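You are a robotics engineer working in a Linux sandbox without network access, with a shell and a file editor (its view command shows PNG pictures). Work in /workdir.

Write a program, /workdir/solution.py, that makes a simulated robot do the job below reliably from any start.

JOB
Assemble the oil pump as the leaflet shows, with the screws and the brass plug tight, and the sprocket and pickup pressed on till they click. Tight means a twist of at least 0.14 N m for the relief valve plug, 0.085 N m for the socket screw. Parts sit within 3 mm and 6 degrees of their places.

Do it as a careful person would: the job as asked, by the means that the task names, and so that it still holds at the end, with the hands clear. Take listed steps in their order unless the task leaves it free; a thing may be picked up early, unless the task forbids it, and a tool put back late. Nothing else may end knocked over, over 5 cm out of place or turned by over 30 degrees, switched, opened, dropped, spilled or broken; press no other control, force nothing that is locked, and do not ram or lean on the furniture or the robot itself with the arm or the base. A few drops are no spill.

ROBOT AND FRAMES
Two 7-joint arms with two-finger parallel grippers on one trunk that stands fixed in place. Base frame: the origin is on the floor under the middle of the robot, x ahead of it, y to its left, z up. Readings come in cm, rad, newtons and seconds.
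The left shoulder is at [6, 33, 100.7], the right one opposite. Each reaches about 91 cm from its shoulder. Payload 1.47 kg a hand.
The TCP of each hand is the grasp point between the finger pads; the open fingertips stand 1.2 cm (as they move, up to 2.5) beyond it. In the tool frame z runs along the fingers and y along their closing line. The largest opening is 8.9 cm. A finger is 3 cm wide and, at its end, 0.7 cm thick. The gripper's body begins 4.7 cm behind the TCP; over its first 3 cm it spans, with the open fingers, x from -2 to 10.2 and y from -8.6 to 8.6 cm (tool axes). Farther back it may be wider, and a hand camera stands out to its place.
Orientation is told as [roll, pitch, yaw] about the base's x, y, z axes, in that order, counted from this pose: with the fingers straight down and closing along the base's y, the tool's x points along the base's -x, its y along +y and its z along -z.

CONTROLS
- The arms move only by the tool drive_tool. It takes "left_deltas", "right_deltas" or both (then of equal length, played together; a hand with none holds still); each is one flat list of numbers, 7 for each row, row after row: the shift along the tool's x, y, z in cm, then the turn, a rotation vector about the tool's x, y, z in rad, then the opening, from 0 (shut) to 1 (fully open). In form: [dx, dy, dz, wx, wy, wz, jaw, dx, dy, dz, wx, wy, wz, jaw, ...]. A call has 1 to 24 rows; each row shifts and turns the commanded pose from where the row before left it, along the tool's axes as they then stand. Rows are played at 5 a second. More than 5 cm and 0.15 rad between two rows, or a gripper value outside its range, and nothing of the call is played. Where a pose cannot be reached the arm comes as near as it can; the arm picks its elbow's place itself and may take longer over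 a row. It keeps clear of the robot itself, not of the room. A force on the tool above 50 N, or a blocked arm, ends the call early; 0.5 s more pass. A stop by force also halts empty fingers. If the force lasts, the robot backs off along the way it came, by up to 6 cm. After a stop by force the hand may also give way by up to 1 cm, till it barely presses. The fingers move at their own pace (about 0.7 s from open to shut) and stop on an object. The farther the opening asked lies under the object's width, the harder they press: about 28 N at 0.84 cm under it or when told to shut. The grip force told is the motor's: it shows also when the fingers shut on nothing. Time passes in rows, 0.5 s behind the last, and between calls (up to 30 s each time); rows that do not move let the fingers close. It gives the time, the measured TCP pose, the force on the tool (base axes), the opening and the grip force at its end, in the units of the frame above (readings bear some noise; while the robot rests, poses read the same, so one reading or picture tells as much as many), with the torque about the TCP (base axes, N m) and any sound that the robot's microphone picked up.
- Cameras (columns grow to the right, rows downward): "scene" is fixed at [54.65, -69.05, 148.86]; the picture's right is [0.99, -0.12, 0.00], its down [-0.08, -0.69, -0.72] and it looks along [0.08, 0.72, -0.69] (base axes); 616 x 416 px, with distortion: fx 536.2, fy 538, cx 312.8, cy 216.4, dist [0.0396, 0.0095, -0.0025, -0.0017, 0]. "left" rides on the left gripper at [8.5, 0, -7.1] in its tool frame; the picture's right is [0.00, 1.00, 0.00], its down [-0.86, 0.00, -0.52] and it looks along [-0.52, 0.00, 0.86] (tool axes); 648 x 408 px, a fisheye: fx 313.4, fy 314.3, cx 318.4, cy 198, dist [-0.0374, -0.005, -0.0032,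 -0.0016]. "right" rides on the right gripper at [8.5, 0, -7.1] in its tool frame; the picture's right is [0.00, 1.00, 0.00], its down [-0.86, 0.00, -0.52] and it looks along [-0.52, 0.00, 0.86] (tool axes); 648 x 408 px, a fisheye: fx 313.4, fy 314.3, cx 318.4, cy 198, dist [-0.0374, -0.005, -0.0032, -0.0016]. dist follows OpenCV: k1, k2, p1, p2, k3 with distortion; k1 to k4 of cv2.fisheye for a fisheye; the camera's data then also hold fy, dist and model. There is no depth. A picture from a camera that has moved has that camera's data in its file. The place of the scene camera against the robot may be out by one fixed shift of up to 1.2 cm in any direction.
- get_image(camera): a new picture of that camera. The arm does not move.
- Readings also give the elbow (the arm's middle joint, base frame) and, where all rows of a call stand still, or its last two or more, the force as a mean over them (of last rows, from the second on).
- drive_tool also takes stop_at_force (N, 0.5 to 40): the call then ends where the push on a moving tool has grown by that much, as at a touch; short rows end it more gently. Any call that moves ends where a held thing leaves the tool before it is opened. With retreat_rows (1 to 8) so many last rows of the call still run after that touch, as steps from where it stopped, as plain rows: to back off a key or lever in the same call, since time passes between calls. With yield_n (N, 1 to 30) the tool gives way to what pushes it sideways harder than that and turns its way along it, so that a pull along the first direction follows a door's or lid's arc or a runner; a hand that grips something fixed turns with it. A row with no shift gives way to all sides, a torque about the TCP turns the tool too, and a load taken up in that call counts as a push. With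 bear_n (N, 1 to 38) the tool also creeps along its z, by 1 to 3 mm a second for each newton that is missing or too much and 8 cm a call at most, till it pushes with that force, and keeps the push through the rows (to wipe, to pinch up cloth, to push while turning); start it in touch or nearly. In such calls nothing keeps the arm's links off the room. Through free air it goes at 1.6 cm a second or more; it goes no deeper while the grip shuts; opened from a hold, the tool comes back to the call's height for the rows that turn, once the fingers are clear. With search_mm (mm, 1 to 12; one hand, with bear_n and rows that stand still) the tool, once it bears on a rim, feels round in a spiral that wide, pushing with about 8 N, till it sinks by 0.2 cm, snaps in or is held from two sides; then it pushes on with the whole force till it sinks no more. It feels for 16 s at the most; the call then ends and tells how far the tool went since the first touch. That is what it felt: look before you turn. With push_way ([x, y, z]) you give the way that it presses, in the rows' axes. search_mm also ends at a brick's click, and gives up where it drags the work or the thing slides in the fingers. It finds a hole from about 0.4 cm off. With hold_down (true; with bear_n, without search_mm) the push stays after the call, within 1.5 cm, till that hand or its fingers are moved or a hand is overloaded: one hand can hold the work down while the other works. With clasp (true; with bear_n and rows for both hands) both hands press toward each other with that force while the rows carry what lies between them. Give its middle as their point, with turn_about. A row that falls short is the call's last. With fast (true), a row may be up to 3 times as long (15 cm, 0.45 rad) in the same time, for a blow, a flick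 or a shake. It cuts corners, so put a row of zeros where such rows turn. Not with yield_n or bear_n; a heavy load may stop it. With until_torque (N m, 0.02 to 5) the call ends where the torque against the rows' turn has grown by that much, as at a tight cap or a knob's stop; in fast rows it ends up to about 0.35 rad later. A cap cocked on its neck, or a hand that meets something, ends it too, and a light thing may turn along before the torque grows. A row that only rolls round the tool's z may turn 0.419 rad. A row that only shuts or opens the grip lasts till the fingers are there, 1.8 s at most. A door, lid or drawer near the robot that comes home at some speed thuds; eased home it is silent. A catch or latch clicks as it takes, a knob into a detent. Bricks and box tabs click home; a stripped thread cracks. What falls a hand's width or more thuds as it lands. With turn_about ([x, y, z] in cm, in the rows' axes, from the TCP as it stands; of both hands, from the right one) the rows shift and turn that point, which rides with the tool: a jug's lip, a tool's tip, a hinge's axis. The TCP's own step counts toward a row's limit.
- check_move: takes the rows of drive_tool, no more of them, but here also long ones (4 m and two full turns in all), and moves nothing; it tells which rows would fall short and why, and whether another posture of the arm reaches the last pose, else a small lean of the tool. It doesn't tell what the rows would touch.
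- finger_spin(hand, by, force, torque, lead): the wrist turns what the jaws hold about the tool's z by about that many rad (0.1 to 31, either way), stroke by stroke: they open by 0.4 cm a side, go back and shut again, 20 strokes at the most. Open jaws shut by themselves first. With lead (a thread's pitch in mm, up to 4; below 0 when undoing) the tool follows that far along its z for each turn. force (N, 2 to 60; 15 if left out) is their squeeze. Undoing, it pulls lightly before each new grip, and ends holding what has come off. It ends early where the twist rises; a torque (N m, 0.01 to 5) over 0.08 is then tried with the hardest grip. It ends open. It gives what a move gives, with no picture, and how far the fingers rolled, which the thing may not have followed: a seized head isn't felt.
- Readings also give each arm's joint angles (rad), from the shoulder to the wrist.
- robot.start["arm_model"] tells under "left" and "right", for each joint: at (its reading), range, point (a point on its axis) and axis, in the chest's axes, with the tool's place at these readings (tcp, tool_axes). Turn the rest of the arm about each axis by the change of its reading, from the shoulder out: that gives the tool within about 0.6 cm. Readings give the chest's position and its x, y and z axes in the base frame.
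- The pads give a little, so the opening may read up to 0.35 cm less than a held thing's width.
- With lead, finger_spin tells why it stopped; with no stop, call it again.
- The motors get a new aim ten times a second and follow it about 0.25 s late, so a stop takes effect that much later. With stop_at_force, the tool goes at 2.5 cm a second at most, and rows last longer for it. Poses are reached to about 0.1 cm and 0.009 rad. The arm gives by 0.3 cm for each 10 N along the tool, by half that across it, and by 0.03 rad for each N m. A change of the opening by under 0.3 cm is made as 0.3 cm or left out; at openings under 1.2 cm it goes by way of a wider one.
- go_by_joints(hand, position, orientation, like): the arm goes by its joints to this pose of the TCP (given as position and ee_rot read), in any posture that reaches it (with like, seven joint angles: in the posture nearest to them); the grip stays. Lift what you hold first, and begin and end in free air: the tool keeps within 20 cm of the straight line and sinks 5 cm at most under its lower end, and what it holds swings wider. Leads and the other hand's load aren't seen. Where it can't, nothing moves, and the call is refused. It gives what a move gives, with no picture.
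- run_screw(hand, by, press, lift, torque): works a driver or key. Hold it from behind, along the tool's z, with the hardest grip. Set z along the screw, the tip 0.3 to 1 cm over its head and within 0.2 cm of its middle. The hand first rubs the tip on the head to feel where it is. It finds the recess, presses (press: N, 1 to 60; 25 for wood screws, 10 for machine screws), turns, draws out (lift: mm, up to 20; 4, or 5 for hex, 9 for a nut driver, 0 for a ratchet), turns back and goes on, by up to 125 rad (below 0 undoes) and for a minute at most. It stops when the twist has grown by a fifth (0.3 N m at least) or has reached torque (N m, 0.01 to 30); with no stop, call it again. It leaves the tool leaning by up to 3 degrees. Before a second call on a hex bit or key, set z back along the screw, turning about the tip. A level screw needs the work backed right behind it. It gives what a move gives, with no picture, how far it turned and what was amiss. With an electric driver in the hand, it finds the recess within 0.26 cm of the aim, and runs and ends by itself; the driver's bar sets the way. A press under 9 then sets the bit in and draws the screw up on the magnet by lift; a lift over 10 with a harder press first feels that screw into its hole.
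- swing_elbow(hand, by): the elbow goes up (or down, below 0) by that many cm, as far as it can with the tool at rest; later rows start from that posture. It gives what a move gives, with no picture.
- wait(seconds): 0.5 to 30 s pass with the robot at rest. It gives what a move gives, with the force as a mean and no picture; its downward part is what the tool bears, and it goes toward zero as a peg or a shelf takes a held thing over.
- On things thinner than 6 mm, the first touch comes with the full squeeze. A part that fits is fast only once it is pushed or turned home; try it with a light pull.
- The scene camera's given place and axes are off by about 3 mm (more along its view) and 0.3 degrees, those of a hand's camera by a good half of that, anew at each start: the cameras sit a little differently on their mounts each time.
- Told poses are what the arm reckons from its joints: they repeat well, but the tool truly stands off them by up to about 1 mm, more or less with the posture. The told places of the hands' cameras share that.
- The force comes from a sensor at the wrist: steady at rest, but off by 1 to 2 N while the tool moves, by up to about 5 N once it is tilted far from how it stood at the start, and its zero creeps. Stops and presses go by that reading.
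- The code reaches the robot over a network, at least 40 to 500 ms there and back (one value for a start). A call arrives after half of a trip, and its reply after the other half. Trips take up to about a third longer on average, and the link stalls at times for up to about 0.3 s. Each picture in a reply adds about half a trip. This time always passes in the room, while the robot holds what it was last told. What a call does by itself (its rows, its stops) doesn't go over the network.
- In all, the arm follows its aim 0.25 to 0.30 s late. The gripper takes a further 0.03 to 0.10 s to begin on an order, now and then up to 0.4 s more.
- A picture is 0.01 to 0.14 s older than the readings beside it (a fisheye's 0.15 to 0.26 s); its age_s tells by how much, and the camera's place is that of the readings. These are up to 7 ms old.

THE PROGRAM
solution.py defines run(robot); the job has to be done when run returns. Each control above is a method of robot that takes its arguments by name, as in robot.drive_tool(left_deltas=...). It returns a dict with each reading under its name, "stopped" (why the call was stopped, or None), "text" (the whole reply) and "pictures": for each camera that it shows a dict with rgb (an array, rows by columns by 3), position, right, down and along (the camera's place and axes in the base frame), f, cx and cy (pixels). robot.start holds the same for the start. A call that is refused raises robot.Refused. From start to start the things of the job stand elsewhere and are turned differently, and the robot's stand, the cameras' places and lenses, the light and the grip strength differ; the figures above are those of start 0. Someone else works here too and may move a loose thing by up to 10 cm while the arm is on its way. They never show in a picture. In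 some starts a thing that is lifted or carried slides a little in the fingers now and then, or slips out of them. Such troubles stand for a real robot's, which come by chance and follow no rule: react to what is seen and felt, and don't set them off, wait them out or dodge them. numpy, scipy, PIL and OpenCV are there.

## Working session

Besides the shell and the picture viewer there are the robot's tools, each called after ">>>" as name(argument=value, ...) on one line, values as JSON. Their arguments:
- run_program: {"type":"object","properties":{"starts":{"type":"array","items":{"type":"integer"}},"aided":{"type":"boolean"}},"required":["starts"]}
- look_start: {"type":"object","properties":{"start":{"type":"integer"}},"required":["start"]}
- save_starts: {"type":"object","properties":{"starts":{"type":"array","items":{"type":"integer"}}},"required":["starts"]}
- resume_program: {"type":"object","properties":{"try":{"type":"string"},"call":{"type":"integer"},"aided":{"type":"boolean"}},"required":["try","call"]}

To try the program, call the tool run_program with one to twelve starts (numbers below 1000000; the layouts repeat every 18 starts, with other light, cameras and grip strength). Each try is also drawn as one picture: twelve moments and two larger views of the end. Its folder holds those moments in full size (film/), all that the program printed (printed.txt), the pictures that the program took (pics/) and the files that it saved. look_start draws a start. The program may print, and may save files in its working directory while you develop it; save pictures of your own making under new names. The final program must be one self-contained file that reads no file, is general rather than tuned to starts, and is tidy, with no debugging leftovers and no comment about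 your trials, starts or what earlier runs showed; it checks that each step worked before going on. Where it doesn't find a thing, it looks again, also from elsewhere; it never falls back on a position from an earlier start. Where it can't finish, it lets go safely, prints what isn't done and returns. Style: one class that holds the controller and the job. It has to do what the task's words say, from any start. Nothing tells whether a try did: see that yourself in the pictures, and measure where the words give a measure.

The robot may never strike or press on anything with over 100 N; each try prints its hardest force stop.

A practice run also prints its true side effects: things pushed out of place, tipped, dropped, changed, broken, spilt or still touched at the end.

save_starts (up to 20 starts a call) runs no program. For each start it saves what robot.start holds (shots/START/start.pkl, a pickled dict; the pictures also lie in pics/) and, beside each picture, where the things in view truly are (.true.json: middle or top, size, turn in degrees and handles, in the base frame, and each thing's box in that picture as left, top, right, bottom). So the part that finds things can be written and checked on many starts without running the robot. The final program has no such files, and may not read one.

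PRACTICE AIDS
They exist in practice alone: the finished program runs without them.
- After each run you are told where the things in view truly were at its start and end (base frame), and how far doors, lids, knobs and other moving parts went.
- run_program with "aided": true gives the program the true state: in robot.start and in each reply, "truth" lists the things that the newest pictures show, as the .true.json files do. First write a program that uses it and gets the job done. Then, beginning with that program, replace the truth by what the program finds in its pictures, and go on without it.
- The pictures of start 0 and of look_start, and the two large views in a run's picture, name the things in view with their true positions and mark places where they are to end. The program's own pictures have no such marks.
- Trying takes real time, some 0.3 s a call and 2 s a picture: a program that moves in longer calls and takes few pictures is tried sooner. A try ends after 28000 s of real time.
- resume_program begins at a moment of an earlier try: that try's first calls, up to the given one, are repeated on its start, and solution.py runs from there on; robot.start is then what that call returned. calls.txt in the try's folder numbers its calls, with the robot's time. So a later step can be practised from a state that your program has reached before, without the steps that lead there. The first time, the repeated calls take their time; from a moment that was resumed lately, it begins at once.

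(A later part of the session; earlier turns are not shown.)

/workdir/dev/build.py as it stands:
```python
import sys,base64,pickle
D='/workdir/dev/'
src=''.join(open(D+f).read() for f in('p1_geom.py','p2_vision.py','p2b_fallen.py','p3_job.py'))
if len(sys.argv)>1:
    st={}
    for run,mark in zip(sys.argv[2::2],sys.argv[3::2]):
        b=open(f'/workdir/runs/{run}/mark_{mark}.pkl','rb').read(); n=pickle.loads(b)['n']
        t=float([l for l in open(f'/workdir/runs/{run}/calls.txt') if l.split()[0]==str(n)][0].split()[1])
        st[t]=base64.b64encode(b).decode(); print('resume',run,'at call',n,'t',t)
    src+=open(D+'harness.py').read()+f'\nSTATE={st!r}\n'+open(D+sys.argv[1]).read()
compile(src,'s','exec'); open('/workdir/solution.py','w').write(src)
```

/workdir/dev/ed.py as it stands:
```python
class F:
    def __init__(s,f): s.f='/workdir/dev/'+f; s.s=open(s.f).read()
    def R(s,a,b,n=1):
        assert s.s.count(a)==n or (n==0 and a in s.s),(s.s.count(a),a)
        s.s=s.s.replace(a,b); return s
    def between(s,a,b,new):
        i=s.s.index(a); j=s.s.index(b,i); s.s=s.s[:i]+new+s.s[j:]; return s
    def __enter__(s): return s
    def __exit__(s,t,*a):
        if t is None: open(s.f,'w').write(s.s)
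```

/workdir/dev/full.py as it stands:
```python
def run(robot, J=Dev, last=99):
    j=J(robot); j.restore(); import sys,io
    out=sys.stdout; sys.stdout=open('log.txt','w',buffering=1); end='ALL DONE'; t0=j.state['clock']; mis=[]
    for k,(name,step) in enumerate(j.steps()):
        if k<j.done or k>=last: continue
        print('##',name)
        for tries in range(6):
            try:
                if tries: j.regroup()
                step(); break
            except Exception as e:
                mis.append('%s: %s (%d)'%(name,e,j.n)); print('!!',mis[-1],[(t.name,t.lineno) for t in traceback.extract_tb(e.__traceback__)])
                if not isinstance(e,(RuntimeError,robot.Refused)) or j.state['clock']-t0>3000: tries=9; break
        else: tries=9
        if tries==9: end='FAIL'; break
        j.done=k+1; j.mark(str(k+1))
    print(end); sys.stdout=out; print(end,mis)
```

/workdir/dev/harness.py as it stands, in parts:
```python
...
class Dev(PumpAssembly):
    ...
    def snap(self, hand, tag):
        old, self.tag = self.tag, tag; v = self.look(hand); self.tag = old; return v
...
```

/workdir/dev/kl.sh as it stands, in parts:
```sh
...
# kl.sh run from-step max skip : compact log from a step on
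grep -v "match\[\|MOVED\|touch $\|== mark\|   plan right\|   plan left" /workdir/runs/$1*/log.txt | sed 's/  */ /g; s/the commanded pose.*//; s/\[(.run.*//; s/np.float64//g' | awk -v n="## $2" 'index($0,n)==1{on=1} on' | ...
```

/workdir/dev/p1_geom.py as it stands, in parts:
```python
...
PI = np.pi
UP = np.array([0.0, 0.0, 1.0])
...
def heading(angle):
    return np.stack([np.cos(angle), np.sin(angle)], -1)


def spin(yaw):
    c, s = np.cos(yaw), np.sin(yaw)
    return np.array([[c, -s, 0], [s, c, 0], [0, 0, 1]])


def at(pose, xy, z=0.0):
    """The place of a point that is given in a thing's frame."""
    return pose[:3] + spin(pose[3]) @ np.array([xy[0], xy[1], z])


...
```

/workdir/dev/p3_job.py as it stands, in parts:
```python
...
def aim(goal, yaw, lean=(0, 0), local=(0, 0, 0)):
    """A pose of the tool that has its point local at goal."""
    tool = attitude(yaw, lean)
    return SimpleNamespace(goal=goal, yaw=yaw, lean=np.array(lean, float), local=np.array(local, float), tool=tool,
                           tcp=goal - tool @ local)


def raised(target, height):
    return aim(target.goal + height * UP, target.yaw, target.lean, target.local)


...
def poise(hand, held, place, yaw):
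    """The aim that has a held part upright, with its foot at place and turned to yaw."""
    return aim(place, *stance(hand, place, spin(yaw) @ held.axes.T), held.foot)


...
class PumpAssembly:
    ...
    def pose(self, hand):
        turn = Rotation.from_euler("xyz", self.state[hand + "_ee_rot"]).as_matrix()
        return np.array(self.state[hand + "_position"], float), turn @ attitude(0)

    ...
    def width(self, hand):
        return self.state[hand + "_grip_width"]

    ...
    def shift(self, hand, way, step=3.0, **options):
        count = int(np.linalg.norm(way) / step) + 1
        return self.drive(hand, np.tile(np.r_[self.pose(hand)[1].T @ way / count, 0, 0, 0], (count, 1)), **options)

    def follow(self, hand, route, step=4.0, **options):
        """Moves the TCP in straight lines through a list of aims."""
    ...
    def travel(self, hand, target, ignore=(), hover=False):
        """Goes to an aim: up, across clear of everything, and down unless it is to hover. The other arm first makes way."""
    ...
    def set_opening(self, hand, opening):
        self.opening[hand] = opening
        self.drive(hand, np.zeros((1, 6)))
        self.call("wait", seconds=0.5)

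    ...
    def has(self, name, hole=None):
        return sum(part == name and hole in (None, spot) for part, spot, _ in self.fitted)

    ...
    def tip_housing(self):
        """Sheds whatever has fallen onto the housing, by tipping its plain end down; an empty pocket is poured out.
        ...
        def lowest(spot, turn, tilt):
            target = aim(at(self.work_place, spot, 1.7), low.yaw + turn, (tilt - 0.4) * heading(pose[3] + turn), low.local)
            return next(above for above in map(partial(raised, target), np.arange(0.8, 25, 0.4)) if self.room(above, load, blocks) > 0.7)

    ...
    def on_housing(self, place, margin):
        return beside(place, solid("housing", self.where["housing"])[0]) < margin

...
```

```bash
cd /workdir/dev && python3 - <<'EOF'
from ed import F
with F('p3_job.py') as f:
    f.R('''        def lowest(spot, turn, tilt):
            target = aim(at(self.work_place, spot, 1.7), low.yaw + turn, (tilt - 0.4) * heading(pose[3] + turn), low.local)
''','''        def lowest(tilt):
            turn = min(tilt, 0.45)
            target = aim(low.goal + [8 * turn, 0, 0], low.yaw + turn, (tilt - 0.4) * heading(pose[3] + turn), low.local)
''')
    f.R('''[lowest((0, 3.5), 0.45, tilt) for tilt in np.linspace(0, 1.2 if self.has("idler gear") else 2.15, 12)]''',
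        '''[lowest(tilt) for tilt in np.linspace(0, 1.2 if self.has("idler gear") else 2.15, 12)]
        aside = np.array([self.work_place[0] - 5.5 - pose[0], 0, 0])''')
    f.R('''[raised(low, 0.8)] + tipping, 1.0''','''tipping, 1.0''')
    f.R('''        self.last_place = tipping[0].goal
        self.follow(hand, tipping[::-1] + [raised(lowest((-1.0, 0), 0, 0), 1.2), raised(lowest((-1.0, -5.5), 0, 0), 1.2)], 1.0)
        self.shift(hand, -3.0 * UP, 0.15, stop_at_force=8)
        self.where["housing"] = np.append(at(self.work_place, (0, -5.5)), pose[3])
''','''        self.follow(hand, [raised(target, 1.5) for target in tipping[::-1]], 1.0)
        self.shift(hand, aside, 1.0)
        self.shift(hand, -3.0 * UP, 0.15, stop_at_force=8)
        self.where["housing"], self.last_place = pose + np.append(aside, 0), tipping[-1].goal
''')
    f.R('''        elif self.on_housing(self.last_place, 3.0) and self.tippings < 2:''','''        elif (self.on_housing(self.last_place, 3.0) or self.tippings) and self.tippings < 2:''')
with F('harness.py') as f:
    f.R('''    def calibrate(self, hand):''','''    def tip_housing(self):
        print('   TIP'); super().tip_housing(); print('   tipped', [(t['name'], t['centre'], t['tilt']) for t in self.state.get('truth') or [] if t['centre'][0] < 70 and -15 < t['centre'][1] < 12])
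    def calibrate(self, hand):''')
EOF
cat > e18.py <<'EOF'
class Drop(Dev):
    def __init__(s, robot):
        super().__init__(robot); s.drop = SimpleNamespace(todo=set(DROPS), rng=np.random.default_rng(int(abs(robot.start['left_position'][0]) * 100)))
    def fall(s, hand, hole):
        h = s.held[hand]
        if h.name not in s.drop.todo: return
        s.drop.todo.remove(h.name); r = s.drop.rng; pose = s.where['housing']
        xy = np.array([r.uniform(-3, 2.5), r.uniform(-1, 1) * (1 if h.name in ('spindle', 'idler gear', 'drive gear') else 2)])
        if h.name == 'cover': xy = np.array([r.uniform(-3, 0), r.uniform(-1, 1)])
        s.travel(hand, poise(hand, h, at(pose, xy, 4.6), pose[3] + (0 if hand == 'left' else -PI / 2)), hover=True)
        s.held[hand] = None; s.last_hole = hole; s.last_place = s.pose(hand)[0]
        s.set_opening(hand, s.width(hand) + 1.2); s.shift(hand, 3 * UP); v = s.snap(hand, 'dropped')
        print('DROP', h.name, xy, [((np.array(t['centre']) - pose[:3]) @ spin(pose[3]), t['tilt']) for t in s.state.get('truth') or [] if t['name'] == s.TN.get(h.name, h.name)])
        raise RuntimeError('dropped ' + h.name)
    def insert(s, hand, hole, mouth, depth, turn=0.0, lodged=None, thing='housing'):
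        if thing == 'housing': s.fall(hand, hole)
        super().insert(hand, hole, mouth, depth, turn, lodged, thing)
    def lower_cover(s, hand):
        s.fall(hand, (0, 0)); super().lower_cover(hand)
EOF
cp e18.py e18b.py; echo "DROPS=['spindle','idler gear','drive gear','dowel','plunger','spring']" >> e18b.py; sed 's/J=Dev, last=99/J=Drop, last=10/; s/>3000/>6000/' full.py >> e18b.py; python3 build.py e18b.py
```

```text
(no output)
```

>>> run_program(starts=[123,126,133], aided=true)

```text
start 123: the program ran to its end; ended at 2652 s after 1340 calls; force stops 0; side effects: op idler on the floor; picture: runs/042_start123/film.png
truly, at the start (base frame, cm): pump housing middle [71.2, -2.6, 76.7], turned -77.0 degrees; dowel pin middle [59.0, 23.0, 75.9], turned -90.0 degrees; dowel pin middle [59.0, 19.0, 75.9], turned -90.0 degrees; idler spindle middle [59.0, 14.5, 76.2], turned -90.0 degrees; idler gear middle [81.1, 9.8, 75.1], turned -123.0 degrees; drive gear middle [64.0, 14.5, 78.2], turned -90.0 degrees; relief plunger middle [64.0, 23.0, 75.6], turned -90.0 degrees; relief spring middle [64.0, 19.0, 75.8], turned -90.0 degrees; pump cover middle [72.3, 25.3, 75.3], turned -74.0 degrees; socket screw middle [58.9, -18.1, 75.8], turned -90.0 degrees; socket screw middle [58.9, -21.7, 75.8], turned -90.0 degrees; socket screw middle [58.9, -25.3, 75.8], turned -90.0 degrees; socket screw middle [58.9, -28.9, 75.8], turned -90.0 degrees; relief valve plug middle [63.9, -18.7, 75.8], turned -90.0 degrees; drive sprocket middle [82.7, -6.9, 74.8], turned -66.0 degrees; oil pickup middle [63.9, -23.9, 77.9], turned -90.0 degrees
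truly, at the end (base frame, cm): pump housing middle [60.1, -2.2, 76.7], turned -90.0 degrees; dowel pin middle [59.0, 23.0, 75.9], turned -90.0 degrees; dowel pin middle [59.0, 19.0, 75.9], turned -90.0 degrees; idler spindle middle [60.1, -2.5, 75.8], turned -11.0 degrees; idler gear middle [20.7, 22.3, 1.1], turned 170.0 degrees; drive gear middle [64.0, 14.5, 78.2], turned -90.0 degrees; relief plunger middle [64.0, 23.0, 75.6], turned -90.0 degrees; relief spring middle [64.0, 19.0, 75.8], turned -90.0 degrees; pump cover middle [72.3, 25.3, 75.3], turned -74.0 degrees; socket screw middle [58.9, -18.1, 75.8], turned -90.0 degrees; socket screw middle [58.9, -21.7, 75.8], turned -90.0 degrees; socket screw middle [58.9, -25.3, 75.8], turned -90.0 degrees; socket screw middle [58.9, -28.9, 75.8], turned -90.0 degrees; relief valve plug middle [63.9, -18.7, 75.8], turned -90.0 degrees; drive sprocket middle [82.7, -6.9, 74.8], turned -66.0 degrees; oil pickup middle [63.9, -23.9, 77.9], turned -90.0 degrees
FAIL ['fit the spindle: dropped spindle (88)', 'fit the idler gear: dropped idler gear (369)', 'fit the idler gear: not to be seen: idler gear (808)', 'fit the idler gear: not to be seen: idler gear (941)', 'fit the idler gear: not to be seen: idler gear (1074)', 'fit the idler gear: not to be seen: idler gear (1207)', 'fit the idler gear: not to be seen: idler gear (1340)']

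start 126: the program ran to its end; ended at 2217 s after 1158 calls; force stops 0; side effects: none; picture: runs/042_start126/film.png
truly, at the start (base frame, cm): pump housing middle [72.6, -1.0, 76.7], turned -119.0 degrees; dowel pin middle [59.0, 23.0, 75.9], turned -90.0 degrees; dowel pin middle [59.0, 19.0, 75.9], turned -90.0 degrees; idler spindle middle [59.0, 14.5, 76.2], turned -90.0 degrees; idler gear middle [72.1, 12.6, 75.1], turned -88.0 degrees; drive gear middle [64.0, 14.5, 78.2], turned -90.0 degrees; relief plunger middle [64.0, 23.0, 75.6], turned -90.0 degrees; relief spring middle [64.0, 19.0, 75.8], turned -90.0 degrees; pump cover middle [72.6, 22.9, 75.3], turned -86.0 degrees; socket screw middle [58.9, -18.1, 75.8], turned -90.0 degrees; socket screw middle [58.9, -21.7, 75.8], turned -90.0 degrees; socket screw middle [58.9, -25.3, 75.8], turned -90.0 degrees; socket screw middle [58.9, -28.9, 75.8], turned -90.0 degrees; relief valve plug middle [63.9, -18.7, 75.8], turned -90.0 degrees; drive sprocket middle [59.4, -1.8, 74.8], turned -130.0 degrees; oil pickup middle [63.9, -23.9, 77.9], turned -90.0 degrees
truly, at the end (base frame, cm): pump housing middle [60.2, -2.4, 76.7], turned -90.0 degrees; dowel pin middle [59.0, 23.0, 75.9], turned -90.0 degrees; dowel pin middle [59.0, 19.0, 75.9], turned -90.0 degrees; idler spindle middle [60.3, -2.6, 75.8], turned -12.0 degrees; idler gear middle [60.2, -2.6, 76.3], turned 159.0 degrees; drive gear middle [59.9, -3.5, 80.8], turned -88.0 degrees; relief plunger middle [64.0, 23.0, 75.6], turned -90.0 degrees; relief spring middle [64.0, 19.0, 75.8], turned -90.0 degrees; pump cover middle [72.6, 22.9, 75.3], turned -86.0 degrees; socket screw middle [58.9, -18.1, 75.8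], turned -90.0 degrees; socket screw middle [58.9, -21.7, 75.8], turned -90.0 degrees; socket screw middle [58.9, -25.3, 75.8], turned -90.0 degrees; socket screw middle [58.9, -28.9, 75.8], turned -90.0 degrees; relief valve plug middle [63.9, -18.7, 75.8], turned -90.0 degrees; drive sprocket middle [64.2, -11.5, 74.8], turned -127.0 degrees; oil pickup middle [63.9, -23.9, 77.9], turned -90.0 degrees
FAIL ['fit the spindle: dropped spindle (105)', 'fit the idler gear: dropped idler gear (371)', 'fit the idler gear: there is no room to put the idler gear down (514)', 'fit the drive gear: dropped drive gear (656)', 'fit the drive gear: the left hand met something on its way down (749)', 'fit the drive gear: the left hand met something on its way down (845)', 'fit the drive gear: the left hand did not get hold of the drive gear (949)', 'fit the drive gear: the left hand did not get hold of the drive gear (1054)', 'fit the drive gear: the left hand did not get hold of the drive gear (1158)']

start 133: the program ran to its end; ended at 817 s after 445 calls; force stops 0; side effects: none; picture: runs/042_start133/film.png
truly, at the start (base frame, cm): pump housing middle [71.3, -4.3, 76.7], turned -69.0 degrees; dowel pin middle [59.0, 23.0, 75.9], turned -90.0 degrees; dowel pin middle [59.0, 19.0, 75.9], turned -90.0 degrees; idler spindle middle [59.0, 14.5, 76.2], turned -90.0 degrees; idler gear middle [64.4, 7.8, 75.1], turned -120.0 degrees; drive gear middle [64.0, 14.5, 78.2], turned -90.0 degrees; relief plunger middle [64.0, 23.0, 75.6], turned -90.0 degrees; relief spring middle [64.0, 19.0, 75.8], turned -90.0 degrees; pump cover middle [81.2, 20.9, 75.3], turned -101.0 degrees; socket screw middle [58.9, -18.1, 75.8], turned -90.0 degrees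; socket screw middle [58.9, -21.7, 75.8], turned -90.0 degrees; socket screw middle [58.9, -25.3, 75.8], turned -90.0 degrees; socket screw middle [58.9, -28.9, 75.8], turned -90.0 degrees; relief valve plug middle [63.9, -18.7, 75.8], turned -90.0 degrees; drive sprocket middle [60.6, -12.7, 74.8], turned -100.0 degrees; oil pickup middle [63.9, -23.9, 77.9], turned -90.0 degrees
truly, at the end (base frame, cm): pump housing middle [63.0, 0.4, 80.5], turned 121.0 degrees; dowel pin middle [59.0, 23.0, 75.9], turned -90.0 degrees; dowel pin middle [59.0, 19.0, 75.9], turned -90.0 degrees; idler spindle middle [59.2, 3.9, 74.6], turned -130.0 degrees; idler gear middle [64.4, 7.8, 75.1], turned -120.0 degrees; drive gear middle [64.0, 14.5, 78.2], turned -90.0 degrees; relief plunger middle [64.0, 23.0, 75.6], turned -90.0 degrees; relief spring middle [64.0, 19.0, 75.8], turned -90.0 degrees; pump cover middle [81.2, 20.9, 75.3], turned -101.0 degrees; socket screw middle [58.9, -18.1, 75.8], turned -90.0 degrees; socket screw middle [58.9, -21.7, 75.8], turned -90.0 degrees; socket screw middle [58.9, -25.3, 75.8], turned -90.0 degrees; socket screw middle [58.9, -28.9, 75.8], turned -90.0 degrees; relief valve plug middle [63.9, -18.7, 75.8], turned -90.0 degrees; drive sprocket middle [60.6, -12.7, 74.8], turned -100.0 degrees; oil pickup middle [63.9, -23.9, 77.9], turned -90.0 degrees
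FAIL ['fit the spindle: dropped spindle (73)', 'fit the spindle: the spindle stands -0.5 cm off its seat (175)', 'fit the spindle: not to be seen: housing (328)', 'fit the spindle: not to be seen: housing (367)', 'fit the spindle: not to be seen: housing (406)', 'fit the spindle: not to be seen: housing (445)']
```

```bash
cd /workdir/dev; for s in 133 123 126; do echo "=== $s"; grep "DROP\|TIP\|tipped\|!!\|##\|plan_pick\|laid\|grip \|stopped in\|round\[" ../runs/042_start$s/log.txt | sed 's/  */ /g; s/\[(.run.*//; s/array//g' | awk '/round\[/{ if ($0 ~ /TRUE/) {sub(/\[[^]]*\] \[/,"&"); print} ; next} {print}' | cut -c1-190 | head -${N:-34}; done
```

```text
=== 133
## ready the arms
## find the parts
## set up the housing
## fit the spindle
 grip left spindle 1.21 [-0.32 -0.06 0.22] [-0.97 0. 4.74]
DROP spindle [2.11 0.61] [(([-0.11, -1.3 , 1.89]), 90)]
!! fit the spindle: dropped spindle (73) 
!! fit the spindle: the spindle stands -0.5 cm off its seat (175) 
 TIP
 [277 520s] drive_tool stopped in row 22 (left hand): the arm was blocked 
 [278 521s] drive_tool stopped in row 3 (left hand): the arm was blocked 
 [279 522s] drive_tool stopped in row 3 (left hand): the arm was blocked 
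 [280 523s] drive_tool stopped in row 2 (left hand): the arm was blocked 
 [281 524s] drive_tool stopped in row 5 (left hand): the arm was blocked (forearm on something outside) 
!! fit the spindle: not to be seen: housing (328) 
!! fit the spindle: not to be seen: housing (367) 
!! fit the spindle: not to be seen: housing (406) 
!! fit the spindle: not to be seen: housing (445) 
=== 123
## ready the arms
## find the parts
## set up the housing
## fit the spindle
 grip left spindle 1.2 [0.1 0.23 0.46] [-1.05 -0. 4.78]
DROP spindle [-2.45 -0.18] [(([-0.45, 0.33, 1.78]), 90)]
!! fit the spindle: dropped spindle (88) 
 round[121] spindle [60.43 2.31 75. ] 0.01 [59.27 13.84 76.25] tilt 38 TRUE ([60.8, -0.7, 75.8], 90)
 round[131] spindle [57. 0. 75.] 0.51 [65.54 15.24 79.29] tilt 23 TRUE ([60.8, -0.7, 75.8], 90)
 round[191] spindle [ 71. -21. 75.] 0.34 [64.98 -4.92 77.83] tilt 65 TRUE ([60.8, -0.7, 75.8], 90)
 TIP
 [206 428s] drive_tool stopped in row 20 (left hand): touch 
 tipped [('pump housing', [54.6, -2.5, 76.7], 0), ('idler spindle', [61.3, 4.3, 74.6], 90)]
 round[224] spindle [64.12 -0.13 75. ] 0.86 [61.33 4.43 74.62] tilt 90 TRUE ([61.3, 4.3, 74.6], 90)
 round[234] spindle [61.33 4.43 74.62] 0.79 [61.22 4.15 74.62] tilt 90 TRUE ([61.3, 4.3, 74.6], 90)
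 plan_pick left aside 2.7 pitch -18 [0.7 0. 2.19] open 2.1 True 19s
 grip left spindle 1.16 [0.38 0.01 0.24] [-1.76 -0.01 3.05]
 [247 534s] drive_tool stopped in row 5 (left hand): touch 
 round[262] spindle [58.95 14.34 75. ] 0.61 [58.97 14.36 76.22] tilt 0 TRUE ([59.0, 14.5, 76.2], 180)
 round[272] spindle [58.97 14.36 76.22] 0.59 [58.94 14.37 76.22] tilt 180 TRUE ([59.0, 14.5, 76.2], 180)
 grip left spindle 1.16 [-0.05 0.53 1.06] [-1.03 -0. 4.76]
 [323 673s] drive_tool stopped in row 15 (left hand): touch 
## fit the idler gear
 grip left idler gear 3.68 [ 0.31 -0.3 0.43] [-1.49 -0. 3.85]
 [339 698s] drive_tool stopped in row 11 (left hand): touch 
 grip left idler gear 3.68 [0.25 0.31 0.22] [-0.01 0.01 3.7 ]
DROP idler gear [-1.8 0.6] [(([-0.96, -0.23, 3. ]), 90)]
!! fit the idler gear: dropped idler gear (369) 
 round[459] idler gear [ 71. -21. 75.] 0.36 [64.66 -5.01 78.55] tilt 116 TRUE ([59.8, -0.1, 77.0], 90)
 TIP
 [484 986s] drive_tool stopped in row 21 (left hand): touch 
 tipped [('pump housing', [54.6, -2.3, 76.7], 0), ('idler spindle', [54.6, -2.6, 75.8], 180)]
 TIP
 [596 1219s] drive_tool stopped in row 20 (left hand): touch 
=== 126
## ready the arms
## find the parts
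## set up the housing
 grip right sprocket 2.16 [ 0.34 0.04 -0.39] [ 0.02 -0. 2.96]
 [31 81s] drive_tool stopped in row 11 (right hand): touch 
## fit the spindle
 grip left spindle 1.2 [ 0.16 0.01 -0.08] [-1.01 -0.01 4.81]
DROP spindle [1.53 0.88] [(([ 2.12, -0.38, 2.19]), 38)]
!! fit the spindle: dropped spindle (105) 
 round[148] spindle [57. 0. 75.] 0.24 [66.07 15.66 77.06] tilt 0 TRUE ([59.7, -3.2, 76.2], 38)
 TIP
 [213 398s] drive_tool stopped in row 20 (left hand): touch 
 tipped [('pump housing', [54.8, -2.5, 76.7], 0), ('idler spindle', [59.7, 9.9, 74.6], 90), ('drive sprocket', [64.2, -11.5, 74.8], 0)]
 round[231] spindle [63.63 -0.07 75. ] 0.87 [59.64 9.98 74.66] tilt 85 TRUE ([59.7, 9.9, 74.6], 90)
 round[241] spindle [59.64 9.98 74.66] 0.69 [59.53 10.02 74.73] tilt 99 TRUE ([59.7, 9.9, 74.6], 90)
 plan_pick left aside -0.9 pitch 0 [-0.7 0. 2.04] open 2.1 False 18s
 grip left spindle 1.15 [0.03 0.22 0.32] [-3.34 0. 1.63]
 laid [53. 8. 74.92] pitch 0
 round[271] spindle [53. 8. 75.] 0.83 [52.77 8.05 74.53] tilt 90 TRUE ([53.0, 8.1, 74.6], 90)
 round[281] spindle [52.77 8.05 74.53] 0.76 [52.83 8.11 74.53] tilt 90 TRUE ([53.0, 8.1, 74.6], 90)
 plan_pick left aside 0.5 pitch 72 [-1.05 0. 2.04] open 2.1 True 22s
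 grip left spindle 1.2 [ 0.43 0.29 -0.07] [-0.19 0. 4.59]
 grip left spindle 1.2 [0.87 0.62 0.08] [-0.95 0. 4.81]
 [348 676s] drive_tool stopped in row 15 (left hand): touch 
## fit the idler gear
 grip left idler gear 3.68 [-0.27 0.54 0.06] [-0.02 0. 3.74]
DROP idler gear [1.52 0.03] [(([1.01, 0.33, 3.87]), 28)]
!! fit the idler gear: dropped idler gear (371) 
 TIP
 [476 916s] drive_tool stopped in row 20 (left hand): touch 
 tipped [('pump housing', [54.6, -2.3, 76.7], 0), ('idler spindle', [54.6, -2.6, 75.8], 0), ('idler gear', [61.2, 8.7, 75.1], 180), ('drive sprocket', [64.2, -11.5, 74.8], 0)]
 round[494] idler gear [63.76 -0.04 75. ] 0.82 [61.2 8.6 75.7] tilt 90 TRUE ([61.2, 8.7, 75.1], 180)
 round[504] idler gear [61.2 8.6 75.7] 0.79 [61.09 8.72 75.7 ] tilt 90 TRUE ([61.2, 8.7, 75.1], 180)
 plan_pick left aside -0.9 pitch -30 [0.7 0. 1.72] open 4.6 True 20s
```

```bash
cd /workdir/dev && ls && wc -l p1_geom.py p2_vision.py p2b_fallen.py p3_job.py && python3 build.py full.py
```

```text
after.txt
base.py
before.txt
build.py
cam.py
cov.py
dv.py
e1.py
e10.npy
e10.py
e11.py
e12.py
e13.py
e14.py
e15.py
e16.py
e17.py
e18.py
e18b.py
e2.py
e3.py
e4.py
e5.py
e6.py
e7.py
e8.py
e9.py
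ed.py
f1.py
f2.py
f3.py
f4.py
ff.py
fg.py
fh.py
fit.py
full.py
harness.py
kl.sh
l0.png
l6.png
lg.sh
m0.jpg
m1.jpg
mont.py
old
p1_geom.py
p2_vision.py
p2b_fallen.py
p3_job.py
pp.py
t.py
t1.py
t2.py
t3.py
tab.py
v.png
v2.png
x1.npy
x1.py
x2.py
  189 p1_geom.py
  162 p2_vision.py
  137 p2b_fallen.py
 1344 p3_job.py
 1832 total
```

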